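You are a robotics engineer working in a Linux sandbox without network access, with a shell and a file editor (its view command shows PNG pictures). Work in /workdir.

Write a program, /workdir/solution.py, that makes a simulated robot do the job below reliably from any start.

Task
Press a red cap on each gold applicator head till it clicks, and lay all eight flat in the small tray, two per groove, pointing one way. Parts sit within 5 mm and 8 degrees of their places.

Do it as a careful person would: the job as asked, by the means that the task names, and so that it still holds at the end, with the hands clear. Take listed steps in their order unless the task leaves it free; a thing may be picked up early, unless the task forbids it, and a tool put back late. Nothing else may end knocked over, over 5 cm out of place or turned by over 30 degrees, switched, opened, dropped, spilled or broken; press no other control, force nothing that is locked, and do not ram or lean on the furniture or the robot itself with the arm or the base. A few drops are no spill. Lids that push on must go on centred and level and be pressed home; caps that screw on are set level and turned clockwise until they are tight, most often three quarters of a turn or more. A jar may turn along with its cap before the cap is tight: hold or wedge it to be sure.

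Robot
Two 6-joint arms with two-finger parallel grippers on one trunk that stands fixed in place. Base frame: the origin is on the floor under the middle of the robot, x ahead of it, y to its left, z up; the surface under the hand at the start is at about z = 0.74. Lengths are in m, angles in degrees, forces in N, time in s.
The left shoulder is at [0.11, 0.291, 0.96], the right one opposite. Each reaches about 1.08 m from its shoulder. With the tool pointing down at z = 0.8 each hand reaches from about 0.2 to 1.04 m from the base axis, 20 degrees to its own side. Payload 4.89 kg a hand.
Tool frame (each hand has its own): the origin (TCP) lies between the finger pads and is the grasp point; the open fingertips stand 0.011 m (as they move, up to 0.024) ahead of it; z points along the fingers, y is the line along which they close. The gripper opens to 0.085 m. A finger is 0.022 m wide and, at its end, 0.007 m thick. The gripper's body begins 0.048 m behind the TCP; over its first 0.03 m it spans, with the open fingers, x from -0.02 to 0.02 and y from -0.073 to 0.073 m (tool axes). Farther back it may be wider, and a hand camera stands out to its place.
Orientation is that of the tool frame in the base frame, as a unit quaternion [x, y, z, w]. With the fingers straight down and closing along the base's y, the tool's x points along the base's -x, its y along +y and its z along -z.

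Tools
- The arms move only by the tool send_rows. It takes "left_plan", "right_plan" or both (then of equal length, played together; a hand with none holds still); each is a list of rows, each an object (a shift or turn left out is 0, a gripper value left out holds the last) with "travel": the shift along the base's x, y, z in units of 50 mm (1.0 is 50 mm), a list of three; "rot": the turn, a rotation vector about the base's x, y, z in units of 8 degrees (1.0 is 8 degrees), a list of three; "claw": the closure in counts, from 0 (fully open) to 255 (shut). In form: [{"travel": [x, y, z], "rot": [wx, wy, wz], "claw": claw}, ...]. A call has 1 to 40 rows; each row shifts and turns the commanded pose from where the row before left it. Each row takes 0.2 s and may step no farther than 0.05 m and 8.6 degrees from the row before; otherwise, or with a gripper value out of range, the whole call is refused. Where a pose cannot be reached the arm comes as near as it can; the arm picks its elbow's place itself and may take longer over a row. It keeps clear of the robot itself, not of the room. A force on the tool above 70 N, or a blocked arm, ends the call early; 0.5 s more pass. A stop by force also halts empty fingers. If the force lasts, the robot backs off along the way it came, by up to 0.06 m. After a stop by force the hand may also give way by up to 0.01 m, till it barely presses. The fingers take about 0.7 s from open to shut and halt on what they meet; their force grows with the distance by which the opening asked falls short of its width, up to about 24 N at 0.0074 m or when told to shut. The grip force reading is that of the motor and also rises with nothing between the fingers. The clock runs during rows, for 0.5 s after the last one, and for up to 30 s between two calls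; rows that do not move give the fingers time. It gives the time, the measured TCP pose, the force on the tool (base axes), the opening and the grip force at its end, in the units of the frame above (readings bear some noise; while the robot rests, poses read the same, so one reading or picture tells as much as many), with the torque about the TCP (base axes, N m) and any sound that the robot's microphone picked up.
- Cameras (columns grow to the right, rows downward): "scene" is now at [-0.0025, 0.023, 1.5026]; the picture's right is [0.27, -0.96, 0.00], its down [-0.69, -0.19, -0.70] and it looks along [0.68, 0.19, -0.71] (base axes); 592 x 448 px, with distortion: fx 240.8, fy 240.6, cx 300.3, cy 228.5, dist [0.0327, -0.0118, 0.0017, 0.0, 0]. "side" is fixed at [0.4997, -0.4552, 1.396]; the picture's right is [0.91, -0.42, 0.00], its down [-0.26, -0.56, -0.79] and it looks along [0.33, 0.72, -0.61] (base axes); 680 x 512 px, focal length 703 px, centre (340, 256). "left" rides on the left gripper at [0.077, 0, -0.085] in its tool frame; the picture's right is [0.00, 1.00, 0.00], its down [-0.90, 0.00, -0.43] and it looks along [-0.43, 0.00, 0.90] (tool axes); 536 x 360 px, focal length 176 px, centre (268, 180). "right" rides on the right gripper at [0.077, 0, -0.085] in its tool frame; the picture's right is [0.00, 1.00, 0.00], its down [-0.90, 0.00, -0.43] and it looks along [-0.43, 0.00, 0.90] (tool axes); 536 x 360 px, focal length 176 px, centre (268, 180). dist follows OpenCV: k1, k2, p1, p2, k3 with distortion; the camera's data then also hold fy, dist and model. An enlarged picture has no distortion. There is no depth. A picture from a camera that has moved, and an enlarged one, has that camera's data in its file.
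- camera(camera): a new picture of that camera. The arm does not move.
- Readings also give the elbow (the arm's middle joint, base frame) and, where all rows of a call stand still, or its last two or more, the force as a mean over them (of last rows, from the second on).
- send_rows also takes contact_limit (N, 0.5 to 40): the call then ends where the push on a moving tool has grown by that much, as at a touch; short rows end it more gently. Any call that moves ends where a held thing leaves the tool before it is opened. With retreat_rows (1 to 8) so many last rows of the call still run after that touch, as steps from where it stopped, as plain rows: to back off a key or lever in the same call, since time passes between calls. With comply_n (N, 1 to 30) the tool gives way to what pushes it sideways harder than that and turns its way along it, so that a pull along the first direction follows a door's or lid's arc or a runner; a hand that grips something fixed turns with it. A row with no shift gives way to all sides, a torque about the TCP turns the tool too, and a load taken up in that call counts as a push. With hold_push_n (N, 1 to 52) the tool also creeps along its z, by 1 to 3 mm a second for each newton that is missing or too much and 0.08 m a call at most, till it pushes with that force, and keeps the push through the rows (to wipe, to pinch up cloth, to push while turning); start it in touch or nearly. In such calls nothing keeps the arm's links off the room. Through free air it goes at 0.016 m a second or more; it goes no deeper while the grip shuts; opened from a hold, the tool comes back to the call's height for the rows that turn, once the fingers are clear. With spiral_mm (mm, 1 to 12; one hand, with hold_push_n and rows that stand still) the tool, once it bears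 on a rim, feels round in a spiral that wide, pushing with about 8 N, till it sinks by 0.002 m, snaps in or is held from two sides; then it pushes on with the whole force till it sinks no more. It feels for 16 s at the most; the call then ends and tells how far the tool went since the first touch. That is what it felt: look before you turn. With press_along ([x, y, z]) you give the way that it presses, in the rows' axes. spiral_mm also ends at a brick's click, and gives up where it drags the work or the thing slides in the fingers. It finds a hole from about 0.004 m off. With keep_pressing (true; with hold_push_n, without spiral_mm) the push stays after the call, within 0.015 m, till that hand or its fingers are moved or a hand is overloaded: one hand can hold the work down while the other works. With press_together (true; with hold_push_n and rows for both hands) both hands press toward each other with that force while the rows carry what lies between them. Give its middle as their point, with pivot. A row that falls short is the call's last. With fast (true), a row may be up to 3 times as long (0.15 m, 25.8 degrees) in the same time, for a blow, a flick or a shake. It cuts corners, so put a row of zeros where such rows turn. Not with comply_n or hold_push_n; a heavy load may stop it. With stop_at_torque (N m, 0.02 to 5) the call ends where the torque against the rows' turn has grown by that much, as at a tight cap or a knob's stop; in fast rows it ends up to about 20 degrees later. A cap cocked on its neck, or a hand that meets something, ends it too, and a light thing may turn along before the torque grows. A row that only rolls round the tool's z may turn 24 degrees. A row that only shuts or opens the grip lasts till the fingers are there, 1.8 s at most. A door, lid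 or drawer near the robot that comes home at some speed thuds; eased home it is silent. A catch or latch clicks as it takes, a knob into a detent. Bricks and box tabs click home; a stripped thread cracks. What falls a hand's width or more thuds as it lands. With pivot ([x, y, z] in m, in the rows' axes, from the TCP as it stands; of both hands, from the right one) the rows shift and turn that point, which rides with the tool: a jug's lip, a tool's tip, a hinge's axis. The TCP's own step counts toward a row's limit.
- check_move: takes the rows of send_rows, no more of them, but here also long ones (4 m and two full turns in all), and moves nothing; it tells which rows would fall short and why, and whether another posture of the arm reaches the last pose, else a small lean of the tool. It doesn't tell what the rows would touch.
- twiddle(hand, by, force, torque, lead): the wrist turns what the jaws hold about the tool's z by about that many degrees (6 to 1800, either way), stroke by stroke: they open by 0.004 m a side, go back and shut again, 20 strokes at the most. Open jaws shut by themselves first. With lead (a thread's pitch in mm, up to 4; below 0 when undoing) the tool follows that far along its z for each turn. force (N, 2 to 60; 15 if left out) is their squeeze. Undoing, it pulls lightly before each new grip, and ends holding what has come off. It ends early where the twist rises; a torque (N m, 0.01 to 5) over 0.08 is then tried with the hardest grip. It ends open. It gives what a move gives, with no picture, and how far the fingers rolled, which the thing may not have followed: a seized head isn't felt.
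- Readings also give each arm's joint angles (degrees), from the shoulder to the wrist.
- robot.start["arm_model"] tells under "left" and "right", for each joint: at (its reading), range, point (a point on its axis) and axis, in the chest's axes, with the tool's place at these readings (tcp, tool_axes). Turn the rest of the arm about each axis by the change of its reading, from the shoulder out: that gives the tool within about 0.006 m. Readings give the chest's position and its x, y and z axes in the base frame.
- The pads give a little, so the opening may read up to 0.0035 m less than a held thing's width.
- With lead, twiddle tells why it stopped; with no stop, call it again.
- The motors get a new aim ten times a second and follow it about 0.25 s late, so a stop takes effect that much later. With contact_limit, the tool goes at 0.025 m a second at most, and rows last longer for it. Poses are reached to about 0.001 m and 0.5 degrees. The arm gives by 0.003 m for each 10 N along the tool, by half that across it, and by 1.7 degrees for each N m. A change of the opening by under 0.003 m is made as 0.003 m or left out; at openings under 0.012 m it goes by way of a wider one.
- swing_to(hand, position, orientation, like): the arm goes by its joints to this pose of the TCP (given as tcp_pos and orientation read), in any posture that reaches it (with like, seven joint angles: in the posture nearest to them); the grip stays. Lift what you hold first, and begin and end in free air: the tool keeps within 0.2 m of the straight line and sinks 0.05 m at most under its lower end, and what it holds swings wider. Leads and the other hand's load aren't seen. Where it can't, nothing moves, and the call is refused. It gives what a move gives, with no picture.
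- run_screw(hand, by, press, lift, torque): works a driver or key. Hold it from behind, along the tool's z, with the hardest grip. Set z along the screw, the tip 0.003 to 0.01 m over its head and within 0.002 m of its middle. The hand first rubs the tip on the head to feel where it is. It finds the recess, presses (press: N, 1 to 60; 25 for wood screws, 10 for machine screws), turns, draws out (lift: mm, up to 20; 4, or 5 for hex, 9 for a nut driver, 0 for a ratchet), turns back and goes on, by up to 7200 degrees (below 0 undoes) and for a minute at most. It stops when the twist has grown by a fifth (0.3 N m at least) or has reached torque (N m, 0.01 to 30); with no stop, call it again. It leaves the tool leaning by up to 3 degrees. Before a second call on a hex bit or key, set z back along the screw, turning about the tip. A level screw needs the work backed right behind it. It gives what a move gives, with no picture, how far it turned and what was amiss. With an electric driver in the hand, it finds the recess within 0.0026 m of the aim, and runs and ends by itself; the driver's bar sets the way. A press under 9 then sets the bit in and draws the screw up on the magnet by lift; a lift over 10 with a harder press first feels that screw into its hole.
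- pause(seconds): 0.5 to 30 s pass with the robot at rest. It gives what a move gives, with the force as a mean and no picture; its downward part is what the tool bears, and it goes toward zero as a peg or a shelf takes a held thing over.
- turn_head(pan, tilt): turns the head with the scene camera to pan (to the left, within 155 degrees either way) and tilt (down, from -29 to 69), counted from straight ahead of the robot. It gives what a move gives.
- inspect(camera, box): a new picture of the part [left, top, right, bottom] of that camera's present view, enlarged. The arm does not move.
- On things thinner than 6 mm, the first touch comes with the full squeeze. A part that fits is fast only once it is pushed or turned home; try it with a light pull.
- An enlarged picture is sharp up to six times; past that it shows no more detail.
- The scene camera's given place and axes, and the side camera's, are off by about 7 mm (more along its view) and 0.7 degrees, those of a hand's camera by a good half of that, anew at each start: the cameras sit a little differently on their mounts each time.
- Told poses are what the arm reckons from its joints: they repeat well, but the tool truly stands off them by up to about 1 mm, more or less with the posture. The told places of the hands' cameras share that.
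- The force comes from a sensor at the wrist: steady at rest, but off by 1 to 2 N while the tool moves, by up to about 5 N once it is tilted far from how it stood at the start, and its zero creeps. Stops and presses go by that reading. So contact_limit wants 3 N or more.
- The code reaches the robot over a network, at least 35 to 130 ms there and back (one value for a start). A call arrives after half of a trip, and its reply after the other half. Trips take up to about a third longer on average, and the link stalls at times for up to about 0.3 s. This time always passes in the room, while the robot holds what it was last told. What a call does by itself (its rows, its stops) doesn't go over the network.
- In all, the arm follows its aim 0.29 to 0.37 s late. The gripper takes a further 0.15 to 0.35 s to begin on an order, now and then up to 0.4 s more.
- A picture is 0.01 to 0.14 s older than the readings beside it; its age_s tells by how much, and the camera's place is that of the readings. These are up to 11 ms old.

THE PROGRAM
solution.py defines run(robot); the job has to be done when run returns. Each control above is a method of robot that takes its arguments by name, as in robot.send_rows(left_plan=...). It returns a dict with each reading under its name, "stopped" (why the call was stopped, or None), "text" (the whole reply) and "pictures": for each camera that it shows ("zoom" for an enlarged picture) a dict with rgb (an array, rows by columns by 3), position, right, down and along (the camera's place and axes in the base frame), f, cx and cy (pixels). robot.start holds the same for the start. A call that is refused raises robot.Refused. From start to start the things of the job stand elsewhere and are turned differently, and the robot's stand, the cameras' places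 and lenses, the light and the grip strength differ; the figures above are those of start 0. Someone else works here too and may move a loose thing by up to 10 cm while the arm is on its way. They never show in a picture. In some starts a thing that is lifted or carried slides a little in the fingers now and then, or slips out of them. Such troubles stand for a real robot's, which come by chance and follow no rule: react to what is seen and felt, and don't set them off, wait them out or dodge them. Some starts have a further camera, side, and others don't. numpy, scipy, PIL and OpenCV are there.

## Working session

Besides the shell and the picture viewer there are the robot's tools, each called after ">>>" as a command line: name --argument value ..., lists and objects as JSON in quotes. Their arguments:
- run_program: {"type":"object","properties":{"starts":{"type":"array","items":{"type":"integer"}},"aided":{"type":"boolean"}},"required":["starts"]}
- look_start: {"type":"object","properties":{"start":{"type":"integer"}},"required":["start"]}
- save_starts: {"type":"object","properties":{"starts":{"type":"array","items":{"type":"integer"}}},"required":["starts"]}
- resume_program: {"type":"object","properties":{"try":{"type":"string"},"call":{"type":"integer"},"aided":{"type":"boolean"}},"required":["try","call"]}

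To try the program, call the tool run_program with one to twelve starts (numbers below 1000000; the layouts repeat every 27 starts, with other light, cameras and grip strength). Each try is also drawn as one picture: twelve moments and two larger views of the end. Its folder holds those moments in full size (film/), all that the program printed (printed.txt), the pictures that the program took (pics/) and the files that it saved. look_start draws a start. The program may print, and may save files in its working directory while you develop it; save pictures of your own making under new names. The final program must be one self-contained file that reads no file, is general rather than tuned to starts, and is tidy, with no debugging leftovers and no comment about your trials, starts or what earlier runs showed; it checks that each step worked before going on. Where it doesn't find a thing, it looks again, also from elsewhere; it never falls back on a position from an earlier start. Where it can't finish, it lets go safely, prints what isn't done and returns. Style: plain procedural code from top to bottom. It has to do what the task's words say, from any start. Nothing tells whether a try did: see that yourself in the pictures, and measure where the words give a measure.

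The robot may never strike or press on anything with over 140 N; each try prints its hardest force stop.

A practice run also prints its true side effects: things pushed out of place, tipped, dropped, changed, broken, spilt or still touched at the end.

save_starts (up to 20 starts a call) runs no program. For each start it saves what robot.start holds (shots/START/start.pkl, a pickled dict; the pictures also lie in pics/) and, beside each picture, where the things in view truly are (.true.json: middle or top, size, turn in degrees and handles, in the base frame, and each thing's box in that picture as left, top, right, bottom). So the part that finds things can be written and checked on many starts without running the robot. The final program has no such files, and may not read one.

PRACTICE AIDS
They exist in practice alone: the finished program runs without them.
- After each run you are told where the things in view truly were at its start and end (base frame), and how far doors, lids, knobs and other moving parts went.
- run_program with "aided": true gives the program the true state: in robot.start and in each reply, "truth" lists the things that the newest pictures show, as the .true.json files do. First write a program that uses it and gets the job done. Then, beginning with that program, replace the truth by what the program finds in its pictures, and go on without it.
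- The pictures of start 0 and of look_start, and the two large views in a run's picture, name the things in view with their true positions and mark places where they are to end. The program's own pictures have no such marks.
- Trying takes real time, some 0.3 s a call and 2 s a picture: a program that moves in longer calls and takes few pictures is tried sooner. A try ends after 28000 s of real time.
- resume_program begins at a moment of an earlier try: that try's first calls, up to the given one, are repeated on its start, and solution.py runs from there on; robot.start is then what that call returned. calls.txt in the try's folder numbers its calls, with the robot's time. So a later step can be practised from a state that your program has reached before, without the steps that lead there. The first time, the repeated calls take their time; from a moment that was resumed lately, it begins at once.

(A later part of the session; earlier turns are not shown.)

View /workdir/a.png

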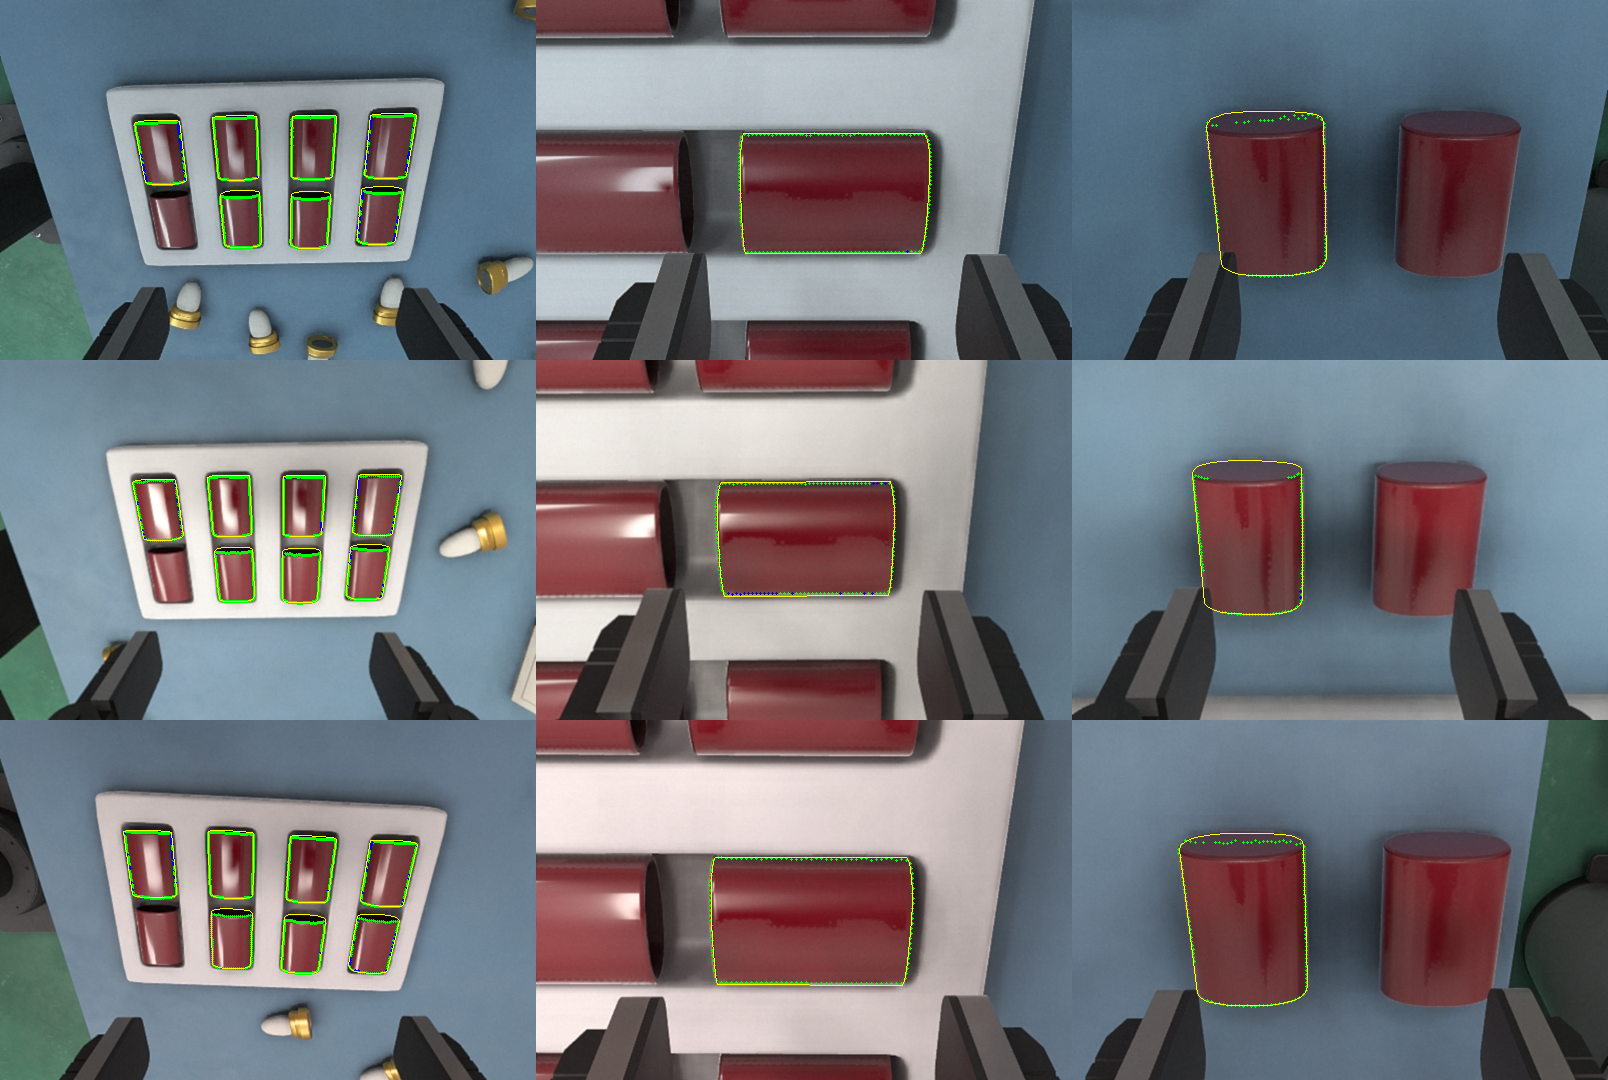

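```bash
cd /workdir; ls; ls dev runs; wc -l dev/main.py; sed -n 1,420p dev/main.py
```

```text
a.png
b.png
dev
pics
runs
shots
show.py
solution.py
start0
dev:
build.sh
cal.pkl
col.py
lib0.py
main.py
mont.py
mont2.py
ortho.py
rep.py
shim.py
t1.py
v1.py
v2.py
v3.py
v4.py
vis0.py

runs:
003_start0
004_start0
005_start0
006_start0
006_start11
006_start14
006_start2
006_start3
006_start4
006_start5
006_start8
007_start0
007_start12
007_start19
007_start2
007_start5
007_start7
008_start0
1204 dev/main.py
"""Press a red cap on each of eight gold heads and lay them in the grooved tray.

The left arm does the work, guided by its hand camera. For each part it lifts a cap
out of its groove onto the table, slides a head into it, squeezes the two end to end
till they click, and lays them in an emptied groove. Every step is checked; after a
hitch the table is surveyed anew and the work goes on from what is seen.

Lengths are in m and angles in degrees; outline errors are in mm. Poses are 4x4
matrices. A part's frame sits in its middle, with x toward the tip or closed end,
y across its width and z through its thickness.
"""
import itertools
from types import SimpleNamespace

import cv2
import numpy as np
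from scipy import ndimage
from scipy.optimize import least_squares, linear_sum_assignment
from scipy.spatial.transform import Rotation

COUNT = 8
LENGTH = {'head': 0.044, 'cap': 0.042, 'pair': 0.050}
WIDTH, THICKNESS = 0.031, 0.018
TRAY_HALF, TRAY_HEIGHT, GROOVE_FLOOR = np.array([0.1135, 0.0705]), 0.014, 0.003
GROOVES, SLOT = np.array([-0.081, -0.027, 0.027, 0.081]), 0.0263
OPEN = 0.0853
CELL = 0.004
GRID = np.stack(np.meshgrid(np.arange(0.1, 1.4, CELL), np.arange(-0.6, 1.1, CELL), indexing='ij'), -1)
ON_PLANE, IN_HAND, ANY_WAY = [0, 1, 5], [0, 2, 4], [0, 1, 2, 3, 4, 5]
GOOD_FIT, POOR_FIT = 0.6, 1.1
MAX_STEPS, MAX_HITCHES = 160, 40


# ---------------------------------------------------------------- geometry

def frame(rotation=np.eye(3), position=(0, 0, 0)):
    pose = np.eye(4)
    pose[:3, :3], pose[:3, 3] = rotation, position
    return pose


def shift(x=0.0, y=0.0, z=0.0):
    return frame(position=(x, y, z))


def spin(vector):
    return frame(cv2.Rodrigues(np.radians(np.asarray(vector, float)))[0])


def turn(x=0.0, y=0.0, z=0.0):
    return spin((x, y, z))


def turn_between(first, second):
    return Rotation.from_matrix(second[:3, :3] @ first[:3, :3].T).as_rotvec(degrees=True)


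def apply(pose, points):
    return np.asarray(points) @ pose[:3, :3].T + pose[:3, 3]


def inv(pose):
    return frame(pose[:3, :3].T, -pose[:3, 3] @ pose[:3, :3])


def norm(vector):
    return np.linalg.norm(vector, axis=-1)


def wrap(angle, period=360):
    return (angle + period / 2) % period - period / 2


def yaw_of(pose):
    return np.degrees(np.arctan2(pose[1, 0], pose[0, 0]))


def lean_of(tool):
    """The turn that takes a tool pointing straight down to this tool's slant."""
    axis = np.array([tool[1, 2], -tool[0, 2], 0])
    return axis / max(norm(axis), 1e-9) * np.degrees(np.arccos(np.clip(-tool[2, 2], -1, 1)))


def pointing_down(position, yaw, pitch=0.0):
    return shift(*position) @ turn(z=yaw) @ turn(y=180 + pitch)


def corners(*ranges):
    return np.array(list(itertools.product(*ranges)), float)


def cells(points):
    index = np.round((np.asarray(points)[..., :2] - GRID[0, 0]) / CELL).astype(int)
    return tuple(np.moveaxis(np.clip(index, 0, np.array(GRID.shape[:2]) - 1), -1, 0))


# ---------------------------------------------------------------- shapes

def ovals(sections, power):
    """Points round oval sections, each given as (place, width, thickness) in mm."""
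    angle = np.radians(np.arange(0, 360, 15))
    y, z = (np.sign(c) * np.abs(c) ** (2 / power) / 2 for c in (np.cos(angle), np.sin(angle)))
    return np.concatenate([np.c_[np.full(len(y), x), w * y, t * z] for x, w, t in sections]) / 1000


def tray_rim(inset, height):
    angle = np.radians([0, 30, 60, 90])
    arc = TRAY_HALF - 0.007 + (0.007 - inset) * np.c_[np.cos(angle), np.sin(angle)]
    return np.concatenate([np.c_[arc * signs, np.full(4, height)] for signs in corners((-1, 1), (-1, 1))])


CAP = ovals([(-x, 30, 17) for x in (0, 14, 28, 42)], 2.6)
COLLAR = ovals([(0, 31, 18), (7.7, 31, 18)], 2.2)
NECK = ovals([(7.7, 27.3, 15.6), (13, 27.3, 15.6), (16, 25.5, 13.9)], 2.2)
TIP = ovals([(16, 19.6, 11.5), (23, 20.7, 12.1), (29.3, 20, 11.7), (34.5, 18, 10.5), (38.7, 14.8, 8.7),
             (41.5, 11, 6.5), (43.2, 6.9, 4), (44, 0, 0)], 2)
TRAY = np.r_[tray_rim(0, 0), tray_rim(0.0008, 0.0124)]


def new_part(kind, pose, out=0.0):
    """A head, a cap, the tray, or a pair whose head stands `out` short of home."""
    return SimpleNamespace(kind=kind, pose=pose, out=out, error=np.inf, mouth_known=False, clicked=False)


def length(part):
    return LENGTH[part.kind] + part.out


def pieces(part):
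    """The part's convex pieces in the base frame, by colour."""
    if part.kind == 'tray':
        return {'white': [apply(part.pose, TRAY)]}
    base, end = (part.pose @ shift(sign * length(part) / 2) for sign in (-1, 1))
    found = {}
    if part.kind != 'head':
        found['red'] = [apply(end, CAP)]
    if part.kind != 'cap':
        found['gold'] = [apply(base, COLLAR), apply(base, NECK)]
    if part.kind == 'head':
        found['white'] = [apply(base, TIP)]
    return found


def points_of(part):
    return np.concatenate([piece for group in pieces(part).values() for piece in group])


def lying(kind):
    """How a part lies on a level surface; a bare head rests on its collar and tip."""
    return shift(z=0.0068) @ turn(y=8.7) if kind == 'head' else shift(z=THICKNESS / 2)


def fingertip(gap):
    """How far the fingertips stand ahead of the TCP at this opening."""
    return np.sqrt(0.05715 ** 2 - (gap / 2 - 0.0055) ** 2) - 0.033


def tip_corners(gap, widest=None):
    half = (widest or gap) / 2 + 0.007
    return corners((-0.011, 0.011), (-half, -gap / 2, gap / 2, half), [fingertip(gap)])


def hand_boxes(gap):
    """Fingertips, fingers, links, body and camera as boxes in the tool frame."""
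    half, tip = gap / 2, fingertip(gap)
    return np.array([[(-0.011, -half - 0.007, tip - 0.006), (0.011, half + 0.007, tip)],
                     [(-0.011, -half - 0.013, tip - 0.038), (0.011, half + 0.013, tip - 0.006)],
                     [(-0.020, -half - 0.032, -0.060), (0.020, half + 0.032, tip - 0.038)],
                     [(-0.045, -0.073, -0.200), (0.045, 0.073, -0.060)],
                     [(0.045, -0.030, -0.125), (0.105, 0.030, -0.065)]])


HAND = np.concatenate([corners(*box.T) for box in hand_boxes(0.06)])


# ---------------------------------------------------------------- where things lie

def over_tray(job, points, margin=0.0):
    return (np.abs(apply(inv(job.tray.pose), points)[..., :2]) < TRAY_HALF + margin).all(-1)


def groove_of(job, part):
    return int(np.argmin(np.abs(GROOVES - (inv(job.tray.pose) @ part.pose)[0, 3])))


def slot_pose(job, groove, along):
    """A finished part in a groove, its gold end toward the tray's left."""
    return job.tray.pose @ shift(GROOVES[groove], along, GROOVE_FLOOR) @ turn(z=-90) @ lying('pair')


def state_of(job, part):
    """'table' or 'groove' where it lies flat there, 'placed' when done, else 'astray'."""
    local = inv(job.tray.pose) @ part.pose @ inv(lying(part.kind))
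    x, y, z = local[:3, 3]
    if local[2, 2] < np.cos(np.radians(7)):
        return 'astray'
    if not over_tray(job, part.pose[:3, 3]):
        return 'table' if abs(z) < 0.003 else 'astray'
    if (np.abs(GROOVES - x).min() > 0.0045 or abs(y) > 0.037 or abs(z - GROOVE_FLOOR) > 0.003
            or abs(wrap(yaw_of(local) + 90, 180)) > 7 or part.kind == 'head'):
        return 'astray'
    done = part.kind == 'pair' and abs(abs(y) - SLOT) < 0.0035 and abs(wrap(yaw_of(local) + 90)) < 7
    return 'placed' if done else 'groove'


def free_space(job, skipped):
    """For each cell of the table, the distance to the nearest thing or edge."""
    free = job.bare.astype(np.uint8)
    for part in job.parts + [job.tray]:
        if not any(part is other for other in skipped):
            cv2.fillConvexPoly(free, cv2.convexHull(np.c_[cells(points_of(part))[::-1]].astype(np.int32)), 0)
    return cv2.distanceTransform(free, cv2.DIST_L2, 5) * CELL


def lane_width(space, places, yaw):
    """The free half-width along the lane that capping a head there takes up."""
    along = np.outer([-0.06, -0.03, 0, 0.025], turn(z=yaw)[:2, 0])
    return space[cells(np.asarray(places)[..., None, :2] + along)].min(-1)


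def obstacles(job, part):
    """Points on the low things round a part."""
    found = [points_of(other) for other in job.parts if other is not part] + [job.clutter]
    if not over_tray(job, part.pose[:3, 3], 0.005):
        top = corners(*(np.linspace(-half, half, 40) for half in TRAY_HALF), [TRAY_HEIGHT])
        found.append(apply(job.tray.pose, top))
    found = np.concatenate(found)
    return found[norm(found[:, :2] - part.pose[:2, 3]) < 0.12]


def clearance(tool, gap, points):
    """How far the hand stays from these points; below zero where it would hit one."""
    boxes = hand_boxes(gap)
    local = apply(inv(tool), points)[:, None]
    beyond = np.maximum(boxes[:, 0] - local, local - boxes[:, 1])
    return (norm(np.maximum(beyond, 0)) + np.minimum(beyond.max(-1), 0)).min(initial=1.0)


def arm_posture(job, tool):
    """The forearm's end and the roll of the last joint for a pose of the tool."""
    wrist = tool[:3, 3] - 0.242 * tool[:3, 2]
    offset = wrist[:2] - job.shoulder[:2]
    heading = np.arctan2(offset[1], offset[0]) + np.arcsin(min(1.0, 0.134 / norm(offset)))
    side = np.array([-np.sin(heading), np.cos(heading), 0])
    link = np.cross(tool[:3, 2], side)
    link /= norm(link)
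    return wrist - 0.1 * link + 0.127 * side, np.degrees(np.arctan2(-link @ tool[:3, 1], -link @ tool[:3, 0]))


def room(job, tool):
    """What is left to the arm's limits, the wall and tall things; below zero it won't do."""
    forearm, roll = arm_posture(job, tool)
    reach = norm(forearm - job.shoulder)
    hand = apply(tool, HAND)
    height = hand[:, 2] - job.table
    normal, wall = job.wall
    tall = np.where(height < 0.31, 0.2 * height + job.to_tall[cells(hand)], 1.0)
    return min(0.814 - reach, reach - 0.17, (169 - abs(roll)) * 0.003, wall - forearm[:2] @ normal - 0.072,
               wall - (hand[:, :2] @ normal).max() - 0.015, tall.min() - 0.012, height[-8:].min() - 0.03)


# ---------------------------------------------------------------- moving

def tool_pose(job):
    return frame(Rotation.from_quat(job.reading['left_orientation']).as_matrix(), job.reading['left_tcp_pos'])


def finger_gap(job):
    return job.reading['left_finger_gap']


def claw_for(gap):
    return float(np.clip((OPEN - gap) / 0.000333, 0, 255))


def rows_between(start, goal, step):
    offset, angle = goal[:3, 3] - start[:3, 3], turn_between(start, goal)
    count = max(1, int(np.ceil(max(norm(offset) / step, norm(angle) / 8.3))))
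    return [{'travel': (offset / count / 0.05).tolist(), 'rot': (angle / count / 8).tolist()} for _ in range(count)]


def send(job, rows, **options):
    """Play rows; True if they ended at a touch that contact_limit asked to stop for."""
    for first in range(0, len(rows), 40):
        job.reading = job.robot.send_rows(left_plan=rows[first:first + 40], **options)
        stopped = job.reading['stopped']
        if job.held and finger_gap(job) < job.held.asked + 0.001:
            job.held = None
            raise RuntimeError('the part slipped out of the fingers')
        if stopped and (not options or 'left the tool' in stopped or 'blocked' in stopped):
            raise RuntimeError(stopped)
        if stopped:
            return True
    return False


def set_gap(job, gap):
    send(job, [{'claw': claw_for(gap)}])


def raised(job, tool, gap, straight_up=False):
    """The pose drawn back till fingers and load clear everything low on the table."""
    top = max([job.table + 0.028] + [points_of(part)[:, 2].max() for part in job.parts]) + 0.007
    lowest = apply(tool, tip_corners(gap))[:, 2].min()
    if job.held:
        lowest = min(lowest, points_of(carried(job, tool))[:, 2].min())
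    way = np.array([0, 0, 1.0]) if straight_up else -tool[:3, 2]
    return shift(*way * max(0.0, top - lowest) / way[2]) @ tool


def sweep(job, start, goal):
    """Poses from start to goal, turning the way round that the last joint allows."""
    leans = lean_of(start), lean_of(goal)
    level = [inv(spin(lean)) @ pose for lean, pose in zip(leans, (start, goal))]
    roll = arm_posture(job, goal)[1] - arm_posture(job, start)[1]
    yaw = roll + wrap(yaw_of(level[1]) - yaw_of(level[0]) - roll)
    offset = goal[:3, 3] - start[:3, 3]
    count = max(1, int(np.ceil(max(norm(offset) / 0.04, np.hypot(yaw, norm(leans[1] - leans[0])) / 8))))
    return [frame((spin(leans[0] + part * (leans[1] - leans[0])) @ turn(z=part * yaw) @ level[0])[:3, :3],
                  start[:3, 3] + part * offset) for part in np.arange(1, count + 1) / count]


def travel(job, goal, gap=None):
    """Rise clear, then go to a pose by a way that keeps off the wall and tall things."""
    here = tool_pose(job)
    clear = raised(job, here, finger_gap(job), straight_up=job.held is not None)
    rows = rows_between(here, clear, 0.01) if clear[2, 3] > here[2, 3] + 0.001 else []
    paths = [sweep(job, clear, goal)]
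    if min(room(job, pose) for pose in paths[0]) < min(0.0, room(job, clear), room(job, goal)):
        hub = np.r_[(job.tray.pose[:2, 3] * 4 + job.shoulder[:2]) / 5, max(clear[2, 3], goal[2, 3]) + 0.02]
        stops = [clear, frame(clear[:3, :3], hub), frame(goal[:3, :3], hub), goal]
        paths.append([pose for pair in zip(stops, stops[1:]) for pose in sweep(job, *pair)])
    path = [clear] + max(paths, key=lambda poses: min(room(job, pose) for pose in poses))
    onward = [row for pair in zip(path, path[1:]) for row in rows_between(*pair, 0.045)] + [{}]
    if gap is not None:
        onward[0]['claw'] = claw_for(gap)
    send(job, rows + onward)
    if norm(tool_pose(job)[:3, 3] - goal[:3, 3]) > 0.004:
        send(job, rows_between(tool_pose(job), goal, 0.02) + [{}])
    if norm(tool_pose(job)[:3, 3] - goal[:3, 3]) > 0.008:
        raise RuntimeError('the arm did not get to its pose')


def descend(job, goal, slow=0.005):
    """Line up, then go down gently till there or a touch; returns how much is missing."""
    here = tool_pose(job)
    way = np.array([0, 0, 1.0]) if job.held else -goal[:3, 2]
    above = shift(*way * max(slow, (here[2, 3] - goal[2, 3]) / way[2])) @ goal
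    near = shift(*way * slow) @ goal
    rows = rows_between(here, above, 0.005) + rows_between(above, near, 0.004) + rows_between(near, goal, 0.0012)
    if not send(job, rows + [{}], contact_limit=4):
        return 0.0
    missing = max(1e-6, tool_pose(job)[2, 3] - goal[2, 3])
    send(job, [{'travel': [0, 0, 0.0006 / 0.05]}, {}])
    return missing


def within_room(job, pose):
    """The pose, drawn toward the space before the shoulder as far as it has to be."""
    home = np.r_[job.shoulder[:2] + (0.45, -0.2), pose[2, 3]]
    options = [shift(*(home - pose[:3, 3]) * part) @ pose for part in np.arange(0, 1, 0.04)]
    return next((option for option in options if room(job, option) > 0.008), None)


# ---------------------------------------------------------------- seeing

def chroma(rgb):
    logs = np.log(cv2.GaussianBlur(rgb.astype(np.float32), (0, 0), 0.7) + 4)
    return logs[..., 0] - logs[..., 1], logs[..., 2] - logs[..., 1], logs[..., 1]


def camera_of(picture, mount):
    """A picture's camera, corrected by the mount's error (mm and degrees, camera axes)."""
    told = frame(np.c_[picture['right'], picture['down'], picture['along']], picture['position'])
    return SimpleNamespace(pose=told @ shift(*mount[:3] / 1000) @ spin(mount[3:]), f=picture['f'],
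                           centre=np.array([picture['cx'], picture['cy']]) - 0.5)


def project(camera, points):
    local = (points - camera.pose[:3, 3]) @ camera.pose[:3, :3]
    return camera.centre + camera.f * local[..., :2] / np.maximum(local[..., 2:], 0.005)


def on_level(camera, pixels, height):
    rays = np.insert((pixels - camera.centre) / camera.f, 2, 1, axis=-1) @ camera.pose[:3, :3].T
    return camera.pose[:3, 3] + rays * (height - camera.pose[2, 3]) / np.minimum(rays[..., 2:], -0.05)


def pixel_size(camera, point):
    return (point - camera.pose[:3, 3]) @ camera.pose[:3, 2] / camera.f


def sample(image, pixels):
    flat = cv2.remap(image.astype(np.float32), pixels.reshape(len(pixels), -1, 2).astype(np.float32), None,
                     cv2.INTER_LINEAR)
    return flat.reshape(pixels.shape[:-1] + image.shape[2:])


def grown(mask, radius):
    return cv2.distanceTransform((~mask).astype(np.uint8), cv2.DIST_L2, 3) <= radius


def silhouette(view, points):
    mask = np.zeros(view.rgb.shape[:2], np.uint8)
    pixels = np.clip(np.round(project(view.camera, points)), -5000, 5000).astype(np.int32)
    return cv2.fillConvexPoly(mask, cv2.convexHull(pixels), 1) > 0


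def look(job, points=None, border=0.0):
    """A picture enlarged round some points, with its pixels sorted by colour."""
    tool, gap = tool_pose(job), finger_gap(job)
    size = np.array(job.lens_size)
    low, high = np.zeros(2), size
    if points is not None:
        camera = SimpleNamespace(**dict(vars(job.lens), pose=tool @ job.lens.pose))
        pixels = np.clip(project(camera, points), 0, size)
        needed = np.ptp(pixels, axis=0) + 2 * border / pixel_size(camera, points.mean(0))
        extent = size * np.clip((needed / size).max(), 1 / 6, 1)
        low = np.clip((pixels.min(0) + pixels.max(0) - extent) / 2, 0, size - extent)
        high = low + extent
```

```bash
cd /workdir; sed -n 420,820p dev/main.py
```

```text
        high = low + extent
    picture = job.robot.inspect(camera='left', box=[int(v) for v in np.r_[low, high]])['pictures']['zoom']
    view = SimpleNamespace(picture=picture, rgb=picture['rgb'], camera=camera_of(picture, job.mount))

    view.hidden = silhouette(view, apply(tool, corners((-0.04, 0.035), (-0.05, 0.05), (-0.06, -0.048))))
    half, tip = gap / 2, fingertip(gap)
    for side in (-1, 1):
        finger = corners((-0.012, 0.012), (side * (half - 0.001), side * (half + 0.014)), (tip - 0.04, tip + 0.001))
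        link = corners((-0.019, 0.019), (side * half, side * (half + 0.03)), (-0.06, tip - 0.036))
        view.hidden |= silhouette(view, apply(tool, finger)) | silhouette(view, apply(tool, link))
    view.hidden[:2] = view.hidden[-2:] = view.hidden[:, :2] = view.hidden[:, -2:] = True

    u, v, light = chroma(view.rgb)
    if job.cast is None:
        blue = (v - u > 0.22) & (v > 0.04)
        if blue.sum() < 2000:
            raise RuntimeError('the table is not in sight')
        job.cast = np.median(u[blue]) + 0.215, np.median(v[blue]) - 0.135
    u, v, shown = u - job.cast[0], v - job.cast[1], ~view.hidden
    view.table = (v - u > 0.18) & (v > 0.03) & shown
    level = np.median(light[view.table]) if view.table.sum() > 500 else np.percentile(light, 80) - 0.4
    r, g, b = np.moveaxis(view.rgb / np.exp((job.cast[0], 0, job.cast[1])), -1, 0)
    view.signals = {'red': r - g, 'gold': g - b, 'white': r}
    gold = (v < -0.2) & (u > -0.12) & (u < 0.15 - v)
    red = (u > 0.17) & (v > -0.2) & (ndimage.uniform_filter(r - g, 3) > 0.13 * np.exp(level)) & ~gold
    white = (v - u <= 0.18) & (v >= -0.2) & (u < 0.17) & (light > level - 0.2)
    view.masks = {colour: ndimage.binary_opening(mask & shown, np.ones((3, 3)))
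                  for colour, mask in (('gold', gold), ('red', red), ('white', white))}
    return view


def outline(view, colour, mask, beyond):
    """Points on a mask's edge where `beyond` lies outside it, to a part of a pixel."""
    found = [np.zeros((0, 2))]
    contours = cv2.findContours(mask.astype(np.uint8), cv2.RETR_EXTERNAL, cv2.CHAIN_APPROX_NONE)[0]
    stride = max(1, sum(map(len, contours)) // 120)
    for contour in (c[:, 0].astype(float) for c in contours if len(c) >= 12):
        along = np.roll(contour, -3, 0) - np.roll(contour, 3, 0)
        normal = np.c_[-along[:, 1], along[:, 0]] / np.maximum(norm(along), 1e-6)[:, None]
        contour, normal = contour[::stride], normal[::stride]
        profile = sample(view.signals[colour], contour[:, None] + np.linspace(-3, 3, 13)[:, None] * normal[:, None])
        profile -= profile[:, -1:]
        inside = np.clip(profile / np.maximum(profile[:, :3].max(1, keepdims=True), 1), 0, 1)
        edge = contour + (np.maximum.accumulate(inside[:, ::-1], 1).sum(1, keepdims=True) / 2 - 3.25) * normal
        found.append(edge[sample(beyond, contour + 3 * normal) > 0.5])
    found = np.concatenate(found)
    if colour == 'red' and len(found) > 3:
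        found = found[outside_hull(found, found) > -1 - 0.02 * np.sqrt(mask.sum())]
    return found


def outside_hull(pixels, hull_of):
    hull = hull_of[cv2.convexHull(hull_of.astype(np.float32), returnPoints=False)[:, 0]]
    edges = np.roll(hull, -1, 0) - hull
    normals = np.c_[edges[:, 1], -edges[:, 0]] / np.maximum(norm(edges), 1e-9)[:, None]
    return (pixels @ normals.T - (hull @ normals.T).max(0)).max(1)


def trace(view, masks):
    """The free edges of a part's patches of colour, or None where too little shows."""
    covered = view.hidden | view.masks['red'] | view.masks['gold'] | masks.get('white', False)
    edges = {colour: outline(view, colour, mask, ~(covered | view.masks[colour]))
             for colour, mask in masks.items()}
    if any(len(points) < 6 for colour, points in edges.items() if colour != 'white'):
        return None
    edges = {colour: points for colour, points in edges.items() if len(points)}
    middle = np.argwhere(np.any([masks[colour] for colour in edges], axis=0)).mean(0)[::-1]
    return SimpleNamespace(camera=view.camera, edges=edges, middle=middle)


def patch_at(mask, region, reach):
    """The patch that overlaps a region most, with its splinters, cut off beyond reach."""
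    labels, count = ndimage.label(mask)
    near = grown(region, reach)
    overlap, inside, total = (np.bincount(labels[m], minlength=count + 1) for m in (region, near, mask))
    chosen = (inside > 0.9 * total) & (overlap > 0.5 * total)
    score = overlap + 0.1 * inside
    score[0] = 0
    chosen[score.argmax()], chosen[0] = True, False
    return chosen[labels] & near


def off_tray(job, view):
    return ~grown(silhouette(view, points_of(job.tray)), 0.003 / pixel_size(view.camera, job.tray.pose[:3, 3]))


def sight_of(job, view, part, slack):
    """The edges that belong to a part which lies within slack of its pose."""
    reach = slack / pixel_size(view.camera, part.pose[:3, 3])
    if part.kind == 'tray':
        patch = patch_at(view.masks['white'], silhouette(view, points_of(part)), reach)
        edges = outline(view, 'white', patch, view.table)
        return SimpleNamespace(camera=view.camera, edges={'white': edges}) if len(edges) >= 25 else None
    masks = dict(view.masks, white=view.masks['white'] & off_tray(job, view))
    return trace(view, {colour: patch_at(masks[colour], silhouette(view, np.concatenate(group)), reach)
                        for colour, group in pieces(part).items()})


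def misfits(sights, part):
    """How far each seen edge point lies outside the part's outline, in mm."""
    shapes, found = pieces(part), []
    for sight in sights:
        eye = sight.camera.pose[:3, 3]
        for colour, points in sight.edges.items():
            off = np.min([outside_hull(points, project(sight.camera, piece)) for piece in shapes[colour]], axis=0)
            if colour == 'red':
                # The end of a cap that faces the camera may look dark or grey instead of red.
                ends = shapes['red'][0][:24], shapes['red'][0][-24:]
                end = min(ends, key=lambda ring: norm(ring.mean(0) - eye))
                off = np.maximum(off, np.minimum(-outside_hull(points, project(sight.camera, end)), 0))
            found.append(off * 1000 * pixel_size(sight.camera, part.pose[:3, 3]))
    return np.concatenate(found)


def error_of(sights, part):
    return np.minimum(np.abs(misfits(sights, part)), 2.5).mean()


def solve(residuals, count):
    """Robust least squares from zero, for unknowns in mm and degrees."""
    return least_squares(lambda x: residuals(x - 1), np.ones(count), loss='soft_l1', f_scale=0.3,
                         diff_step=1e-2, xtol=1e-3, ftol=1e-4, max_nfev=40).x - 1


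def nudged(part, change, axes=np.eye(3)):
    """A copy of the part, shifted, turned and drawn out by seven numbers."""
    pose = frame(spin(axes @ change[3:6])[:3, :3] @ part.pose[:3, :3], part.pose[:3, 3] + axes @ change[:3] / 1000)
    return new_part(part.kind, pose, part.out + change[6] / 1000)


def fit(sights, part, freedoms, axes=np.eye(3)):
    """The part moved, in the given freedoms alone, onto its seen edges."""
    spread = np.eye(7)[freedoms + [6] * (part.kind == 'pair' and not part.clicked)]
    change = solve(lambda x: np.r_[misfits(sights, nudged(part, x @ spread, axes)), 0.03 * x], len(spread))
    result = nudged(part, change @ spread, axes)
    result.out = max(result.out, 0.0)
    result.error = error_of(sights, result)
    return result


def refit(job, view, part, slack):
    """Follow a part on its surface from a rough pose; None where it doesn't show."""
    for reach in (slack, 0.003):
        sight = sight_of(job, view, part, reach)
        if sight is None:
            return None
        part = fit([sight], part, ON_PLANE)
    return part


def recognise(job, sights, kind):
    """The likeliest pose of a part among the ways it can lie or stand."""
    first = sights[0]
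    place = on_level(first.camera, first.middle, job.table + 0.012)
    levels = [0.0] * (not over_tray(job, place, -0.01)) + [GROOVE_FLOOR, TRAY_HEIGHT] * int(over_tray(job, place, 0.01))
    ends = (-90, 90) if kind == 'pair' else (-90,)
    postures = [lying(kind)] + [shift(z=LENGTH[kind] / 2) @ turn(y=end) for end in ends]
    trials = []
    for level, posture in itertools.product(levels, postures):
        guesses = []
        for yaw in range(0, 180 if kind == 'cap' else 360, 20):
            guess = new_part(kind, shift(z=job.table + level) @ turn(z=yaw) @ posture)
            shown = np.concatenate([piece for colour in first.edges for piece in pieces(guess)[colour]])
            middle = (shown.min(0) + shown.max(0)) / 2
            guess.pose = shift(*on_level(first.camera, first.middle, middle[2]) - middle) @ guess.pose
            guesses.append((np.abs(misfits(sights, guess)).mean(), yaw, guess))
        trials += [(error, len(trials) + rank, guess) for rank, (error, _, guess) in enumerate(sorted(guesses)[:2])]
    freedoms = ANY_WAY if len(sights) > 1 else ON_PLANE
    fits = [fit(sights, guess, freedoms) for _, _, guess in sorted(trials)[:5 * len(sights)]]
    return min(fits, key=lambda part: part.error + 0.2 * (len(sights) == 1 and state_of(job, part) == 'astray'))


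def find_tray(job, view):
    """The white slab of the tray's size in a picture, or None."""
    found = []
    whole = ndimage.binary_fill_holes(view.masks['white'])
    for contour in cv2.findContours(whole.astype(np.uint8), cv2.RETR_EXTERNAL, cv2.CHAIN_APPROX_NONE)[0]:
        rim = on_level(view.camera, contour[:, 0].astype(float), job.table + 0.012)[:, :2]
        centre, size, yaw = cv2.minAreaRect(rim.astype(np.float32))
        if np.abs(np.sort(size)[::-1] / TRAY_HALF / 2 - 1).max() < 0.35:
            before = yaw_of(job.tray.pose) if job.tray else 0.0
            yaw = before + wrap(yaw + 90 * (size[0] < size[1]) - before, 180)
            found.append(refit(job, view, new_part('tray', shift(*centre, job.table) @ turn(z=yaw)), 0.04))
    return min((tray for tray in found if tray and tray.error < 2), key=lambda tray: tray.error, default=None)


def patches(job, view, colour, ground):
    """The patches of one colour that have a part's size and lie on the table or tray."""
    labels, count = ndimage.label(view.masks[colour])
    found = []
    for label in range(1, count + 1):
        mask = labels == label
        pixels = np.argwhere(mask)[:, ::-1].astype(float)
        size = pixel_size(view.camera, on_level(view.camera, pixels.mean(0), job.table + 0.012))
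        area = len(pixels) * size ** 2 * 1e6
        if not (60 < area < 1100 if colour == 'gold' else 220 < area < 4200):
            continue
        around = grown(mask, 0.014 / size) & ~(view.hidden | view.masks['red'] | view.masks['gold'])
        if ground[around].sum() < 0.4 * around.sum() or np.ptp(pixels, axis=0).max() * size > 0.06 + area * 2e-5:
            continue
        longest = (pixels - pixels.mean(0)) @ np.linalg.eigh(np.cov(pixels.T))[1][:, 1]
        for share in np.array_split(pixels[np.argsort(longest)].astype(int), max(1, int(area / 1300 + 0.35))):
            mask = np.zeros_like(mask)
            mask[share[:, 1], share[:, 0]] = True
            found.append(SimpleNamespace(mask=mask, size=size, whole=not (grown(mask, 0.01 / size) & view.hidden).any(),
                                         place=on_level(view.camera, share.mean(0), job.table + 0.012)))
    return found


def find_parts(job, view):
    """Add the heads, caps and pairs that a picture shows whole to those known."""
    def identify(kind, **found):
        masks = {colour: patch.mask for colour, patch in found.items()}
        if kind == 'head':
            masks['white'] = patch_at(view.masks['white'] & beside, grown(masks['gold'], 4), 0.03 / found['gold'].size)
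        sight = trace(view, masks)
        return recognise(job, [sight], kind) if sight else new_part(kind, np.eye(4))

    def unknown(patch):
        return all(norm(points_of(part)[:, :2] - patch.place[:2]).min() > 0.009 for part in known)

    beside, known = off_tray(job, view), list(job.parts)
    golds, reds = ([p for p in patches(job, view, colour, view.table | ~beside) if unknown(p)]
                   for colour in ('gold', 'red'))
    apart = np.array([[norm(gold.place - red.place) for red in reds] for gold in golds]).reshape(len(golds), len(reds))
    mates = {g: r for g, r in zip(*linear_sum_assignment(np.where(apart < 0.05, apart, 1.0))) if apart[g, r] < 0.05}
    groups = [(gold, reds[mates[g]] if g in mates else None) for g, gold in enumerate(golds)]
    for gold, red in groups + [(None, red) for r, red in enumerate(reds) if r not in mates.values()]:
        if not all(patch.whole for patch in (gold, red) if patch):
            continue
        parts = ([identify('head', gold=gold)] if gold else []) + ([identify('cap', red=red)] if red else [])
        if gold and red:
            pair = identify('pair', gold=gold, red=red)
            if pair.out < 0.027 and pair.error < np.mean([part.error for part in parts]) + 0.25:
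                parts = [pair]
        job.parts += [part for part in parts if part.error < 1.6]


def map_table(job, views):
    """Chart the bare table, low and tall things on it, and the wall along its left edge."""
    level = np.dstack([GRID, np.full(GRID.shape[:2], job.table)])
    bare = np.zeros(GRID.shape[:2], bool)
    for view in views:
        mask = view.table.copy()
        for part in job.parts + [job.tray]:
            mask |= grown(silhouette(view, points_of(part)), 0.007 / pixel_size(view.camera, part.pose[:3, 3]))
        bare |= sample(mask & ~view.hidden, project(view.camera, level)) > 0.5
    labels = ndimage.label(ndimage.binary_opening(ndimage.binary_closing(bare, np.ones((3, 3))), np.ones((3, 3))))[0]
    bare = labels == np.bincount(labels[labels > 0]).argmax()
    top = ndimage.binary_fill_holes(bare)
    behind_front = np.maximum.accumulate(top, axis=0)
    tall = np.maximum.accumulate(ndimage.binary_opening(behind_front & ~top, np.ones((9, 9))), axis=0)
    job.to_tall = (ndimage.distance_transform_edt(~tall) - ndimage.distance_transform_edt(tall)) * CELL
    job.bare = bare & ndimage.binary_erosion(top, iterations=8)
    low = GRID[top & ~bare]
    job.clutter = np.c_[low, np.full(len(low), job.table + 0.028)]
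    hull = cv2.convexHull(GRID[top].astype(np.float32))[:, 0]
    edges = np.roll(hull, -1, 0) - hull
    left = np.argmax(-edges[:, 0] - 2 * np.abs(edges[:, 1]))
    normal = np.array([edges[left, 1], -edges[left, 0]]) / norm(edges[left])
    job.wall = normal, normal @ hull[left]


def seek_tray(job):
    """Look for the tray from high up, from one place after another."""
    ahead = job.shoulder[:2] + (0.44, -0.2)
    for offset, pitch in (((0, 0), 0), ((0.1, 0), -20), ((0, -0.25), -10), ((-0.12, 0), 10)):
        goal = pointing_down((*ahead + offset, job.table + 0.4), 0, pitch)
        here = tool_pose(job)
        path = [here, shift(z=max(0.0, job.table + 0.32 - here[2, 3])) @ here]
        path += sweep(job, path[-1], goal)
        rows = [row for pair in zip(path, path[1:]) for row in rows_between(*pair, 0.045)]
        send(job, rows + [{'claw': 0}, {}])
        view = look(job)
        tray = find_tray(job, view)
        if tray:
            job.tray = tray
            return view
    raise RuntimeError('the tray was not found')


def survey(job, wide=False):
    """Find the tray and all parts anew, and chart the table."""
    def view_from(x, y, pitch):
        goal = within_room(job, pointing_down(job.tray.pose[:3, 3] + (x, y, 0.33), 90, pitch))
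        if goal is not None:
            travel(job, goal, OPEN)
        rim = job.tray.pose[:3, 3] + corners((x - 0.34, x + 0.34), [y], [0])
        picture_middle = apply(tool_pose(job), corners([0.03], [0], [0.3]))
        return look(job, np.r_[rim, picture_middle, apply(tool_pose(job), [[0.2, 0, 0.3]])])

    views = [view_from(0, 0.04, 0)]
    tray = find_tray(job, views[0])
    if tray is None:
        seek_tray(job)
    if tray is None or norm(tray.pose[:3, 3] - job.tray.pose[:3, 3]) > 0.04:
        job.tray = tray or job.tray
        views = [view_from(0, 0.04, 0)]
    close = look(job, points_of(tray or job.tray), 0.04)
    job.tray = find_tray(job, close) or tray or job.tray
    places = [(0, 0.27, -15), (0, -0.25, 0)] + [(-0.15, -0.45, 0), (0.15, 0.15, 0), (0.15, -0.15, 0)] * wide
    views += [view_from(*place) for place in places]
    job.parts = []
    for view in [close] + views:
        find_parts(job, view)
    for part in job.parts:
        if part.kind == 'cap' and part.pose[2, 2] > 0.9 and part.pose[:3, 0] @ job.tray.pose[:3, 1] > 0:
            part.pose = part.pose @ turn(z=180)
    map_table(job, views)


def feel_table(job):
    """Touch a bare spot with shut fingers to learn the table's height."""
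    space = np.minimum(free_space(job, []), 0.06) - 0.05 * norm(GRID - job.tray.pose[:2, 3])
    for cell in np.argsort(-space, axis=None)[:4000:10]:
        touch = pointing_down((*GRID.reshape(-1, 2)[cell], job.table + fingertip(0)), 0)
        if room(job, touch) > 0.02:
            travel(job, shift(z=0.04) @ touch, 0.0)
            missing = descend(job, shift(z=-0.008) @ touch, slow=0.014)
            if not 0 < missing < 0.013:
                break
            job.table += missing - 0.008
            job.tray.pose[2, 3] = job.table
            return
    raise RuntimeError('the table was not felt where it should be')


def calibrate(job):
    """Find how the camera truly sits on the hand from several views of the tray."""
    def residuals(x):
        tray = nudged(job.tray, x[6:] @ np.eye(7)[ON_PLANE])
        for view, sight in seen:
            sight.camera = camera_of(view.picture, x[:6])
        return np.r_[misfits([sight for _, sight in seen], tray), x[3:6]]

    seen = []
    for yaw, pitch, height in ((0, 0, 0.09), (0, 20, 0.14), (-90, -15, 0.10), (-140, 0, 0.08), (-70, 10, 0.20),
                               (90, 20, 0.09), (135, 0, 0.08), (90, -12, 0.16)):
        goal = within_room(job, pointing_down(job.tray.pose[:3, 3] + (0, 0, height), yaw, pitch))
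        if goal is not None:
            travel(job, goal, OPEN)
            view = look(job, points_of(job.tray), 0.02)
            seen.append((view, sight_of(job, view, job.tray, 0.03)))
    seen = [(view, sight) for view, sight in seen if sight]
    if len(seen) < 6:
        raise RuntimeError('the tray did not show in enough views')
    best = np.zeros(9)
    for _ in range(2):
        best = best + solve(lambda x: residuals(best + x), 9)
    residuals(best)
    tray = nudged(job.tray, best[6:] @ np.eye(7)[ON_PLANE])
    if max(error_of([sight], tray) for _, sight in seen) > GOOD_FIT:
        raise RuntimeError('the views of the tray disagree')
    job.mount, job.tray = best[:6], tray


def follow_tray(job):
    """Measure the tray again from close by; what lies in it moves along."""
    tray = refit(job, look(job, points_of(job.tray), 0.015), job.tray, 0.015)
    if tray is None or tray.error > GOOD_FIT or norm(points_of(tray) - points_of(job.tray)).max() > 0.012:
        raise RuntimeError('the tray is not where it was')
    for part in job.parts:
        if over_tray(job, part.pose[:3, 3]):
            part.pose = tray.pose @ inv(job.tray.pose) @ part.pose
    job.tray = tray


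def find_mouth(view, cap):
    """Turn a cap's frame round if need be: the end that shows dark is its mouth."""
    eye = apply(inv(cap.pose), view.camera.pose[:3, 3])
    if (abs(eye[0]) - LENGTH['cap'] / 2) / norm(eye) < 0.2:
        return
    face = corners([np.sign(eye[0]) * LENGTH['cap'] / 2], np.linspace(-0.007, 0.007, 8), (-0.003, 0, 0.003))
    body = corners(np.linspace(-0.015, 0.015, 6), np.linspace(-0.008, 0.008, 5), [0.008])
    face, body = (np.median(sample(view.rgb[..., 0], project(view.camera, apply(cap.pose, p)))) for p in (face, body))
    if (face < 0.45 * body) != (eye[0] < 0):
        cap.pose = cap.pose @ turn(z=180)
    cap.mouth_known = True


def examine(job, part):
    """Measure a part from close by, from two sides unless it plainly lies flat."""
    view = look(job, points_of(part), 0.018)
    found = refit(job, view, part, 0.012)
    if found is None:
        raise RuntimeError('a %s is not where it was' % part.kind)
    sights = [sight_of(job, view, found, 0.015)]
    if sights[0] and found.error > GOOD_FIT:
        found = min(found, recognise(job, sights, part.kind), key=lambda option: option.error)
    if sights[0] and not job.held and (found.error > GOOD_FIT or state_of(job, found) == 'astray'):
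        about = shift(*found.pose[:3, 3])
        options = [about @ turn(z=angle) @ inv(about) @ shift(z=0.015) @ tool_pose(job) for angle in (90, -90, 50, -50)]
        aside = next((option for option in options if room(job, option) > 0), None)
        if aside is not None:
            travel(job, aside)
            sights.append(sight_of(job, look(job, points_of(found), 0.018), found, 0.015))
        if len(sights) > 1 and sights[1]:
            found = min(fit(sights, found, ANY_WAY), recognise(job, sights, part.kind), key=lambda option: option.error)
    if found.error > POOR_FIT:
        raise RuntimeError('what lies there does not look like a %s' % part.kind)
    if state_of(job, part) in ('groove', 'placed') and norm(found.pose[:3, 3] - part.pose[:3, 3]) > 0.012:
```

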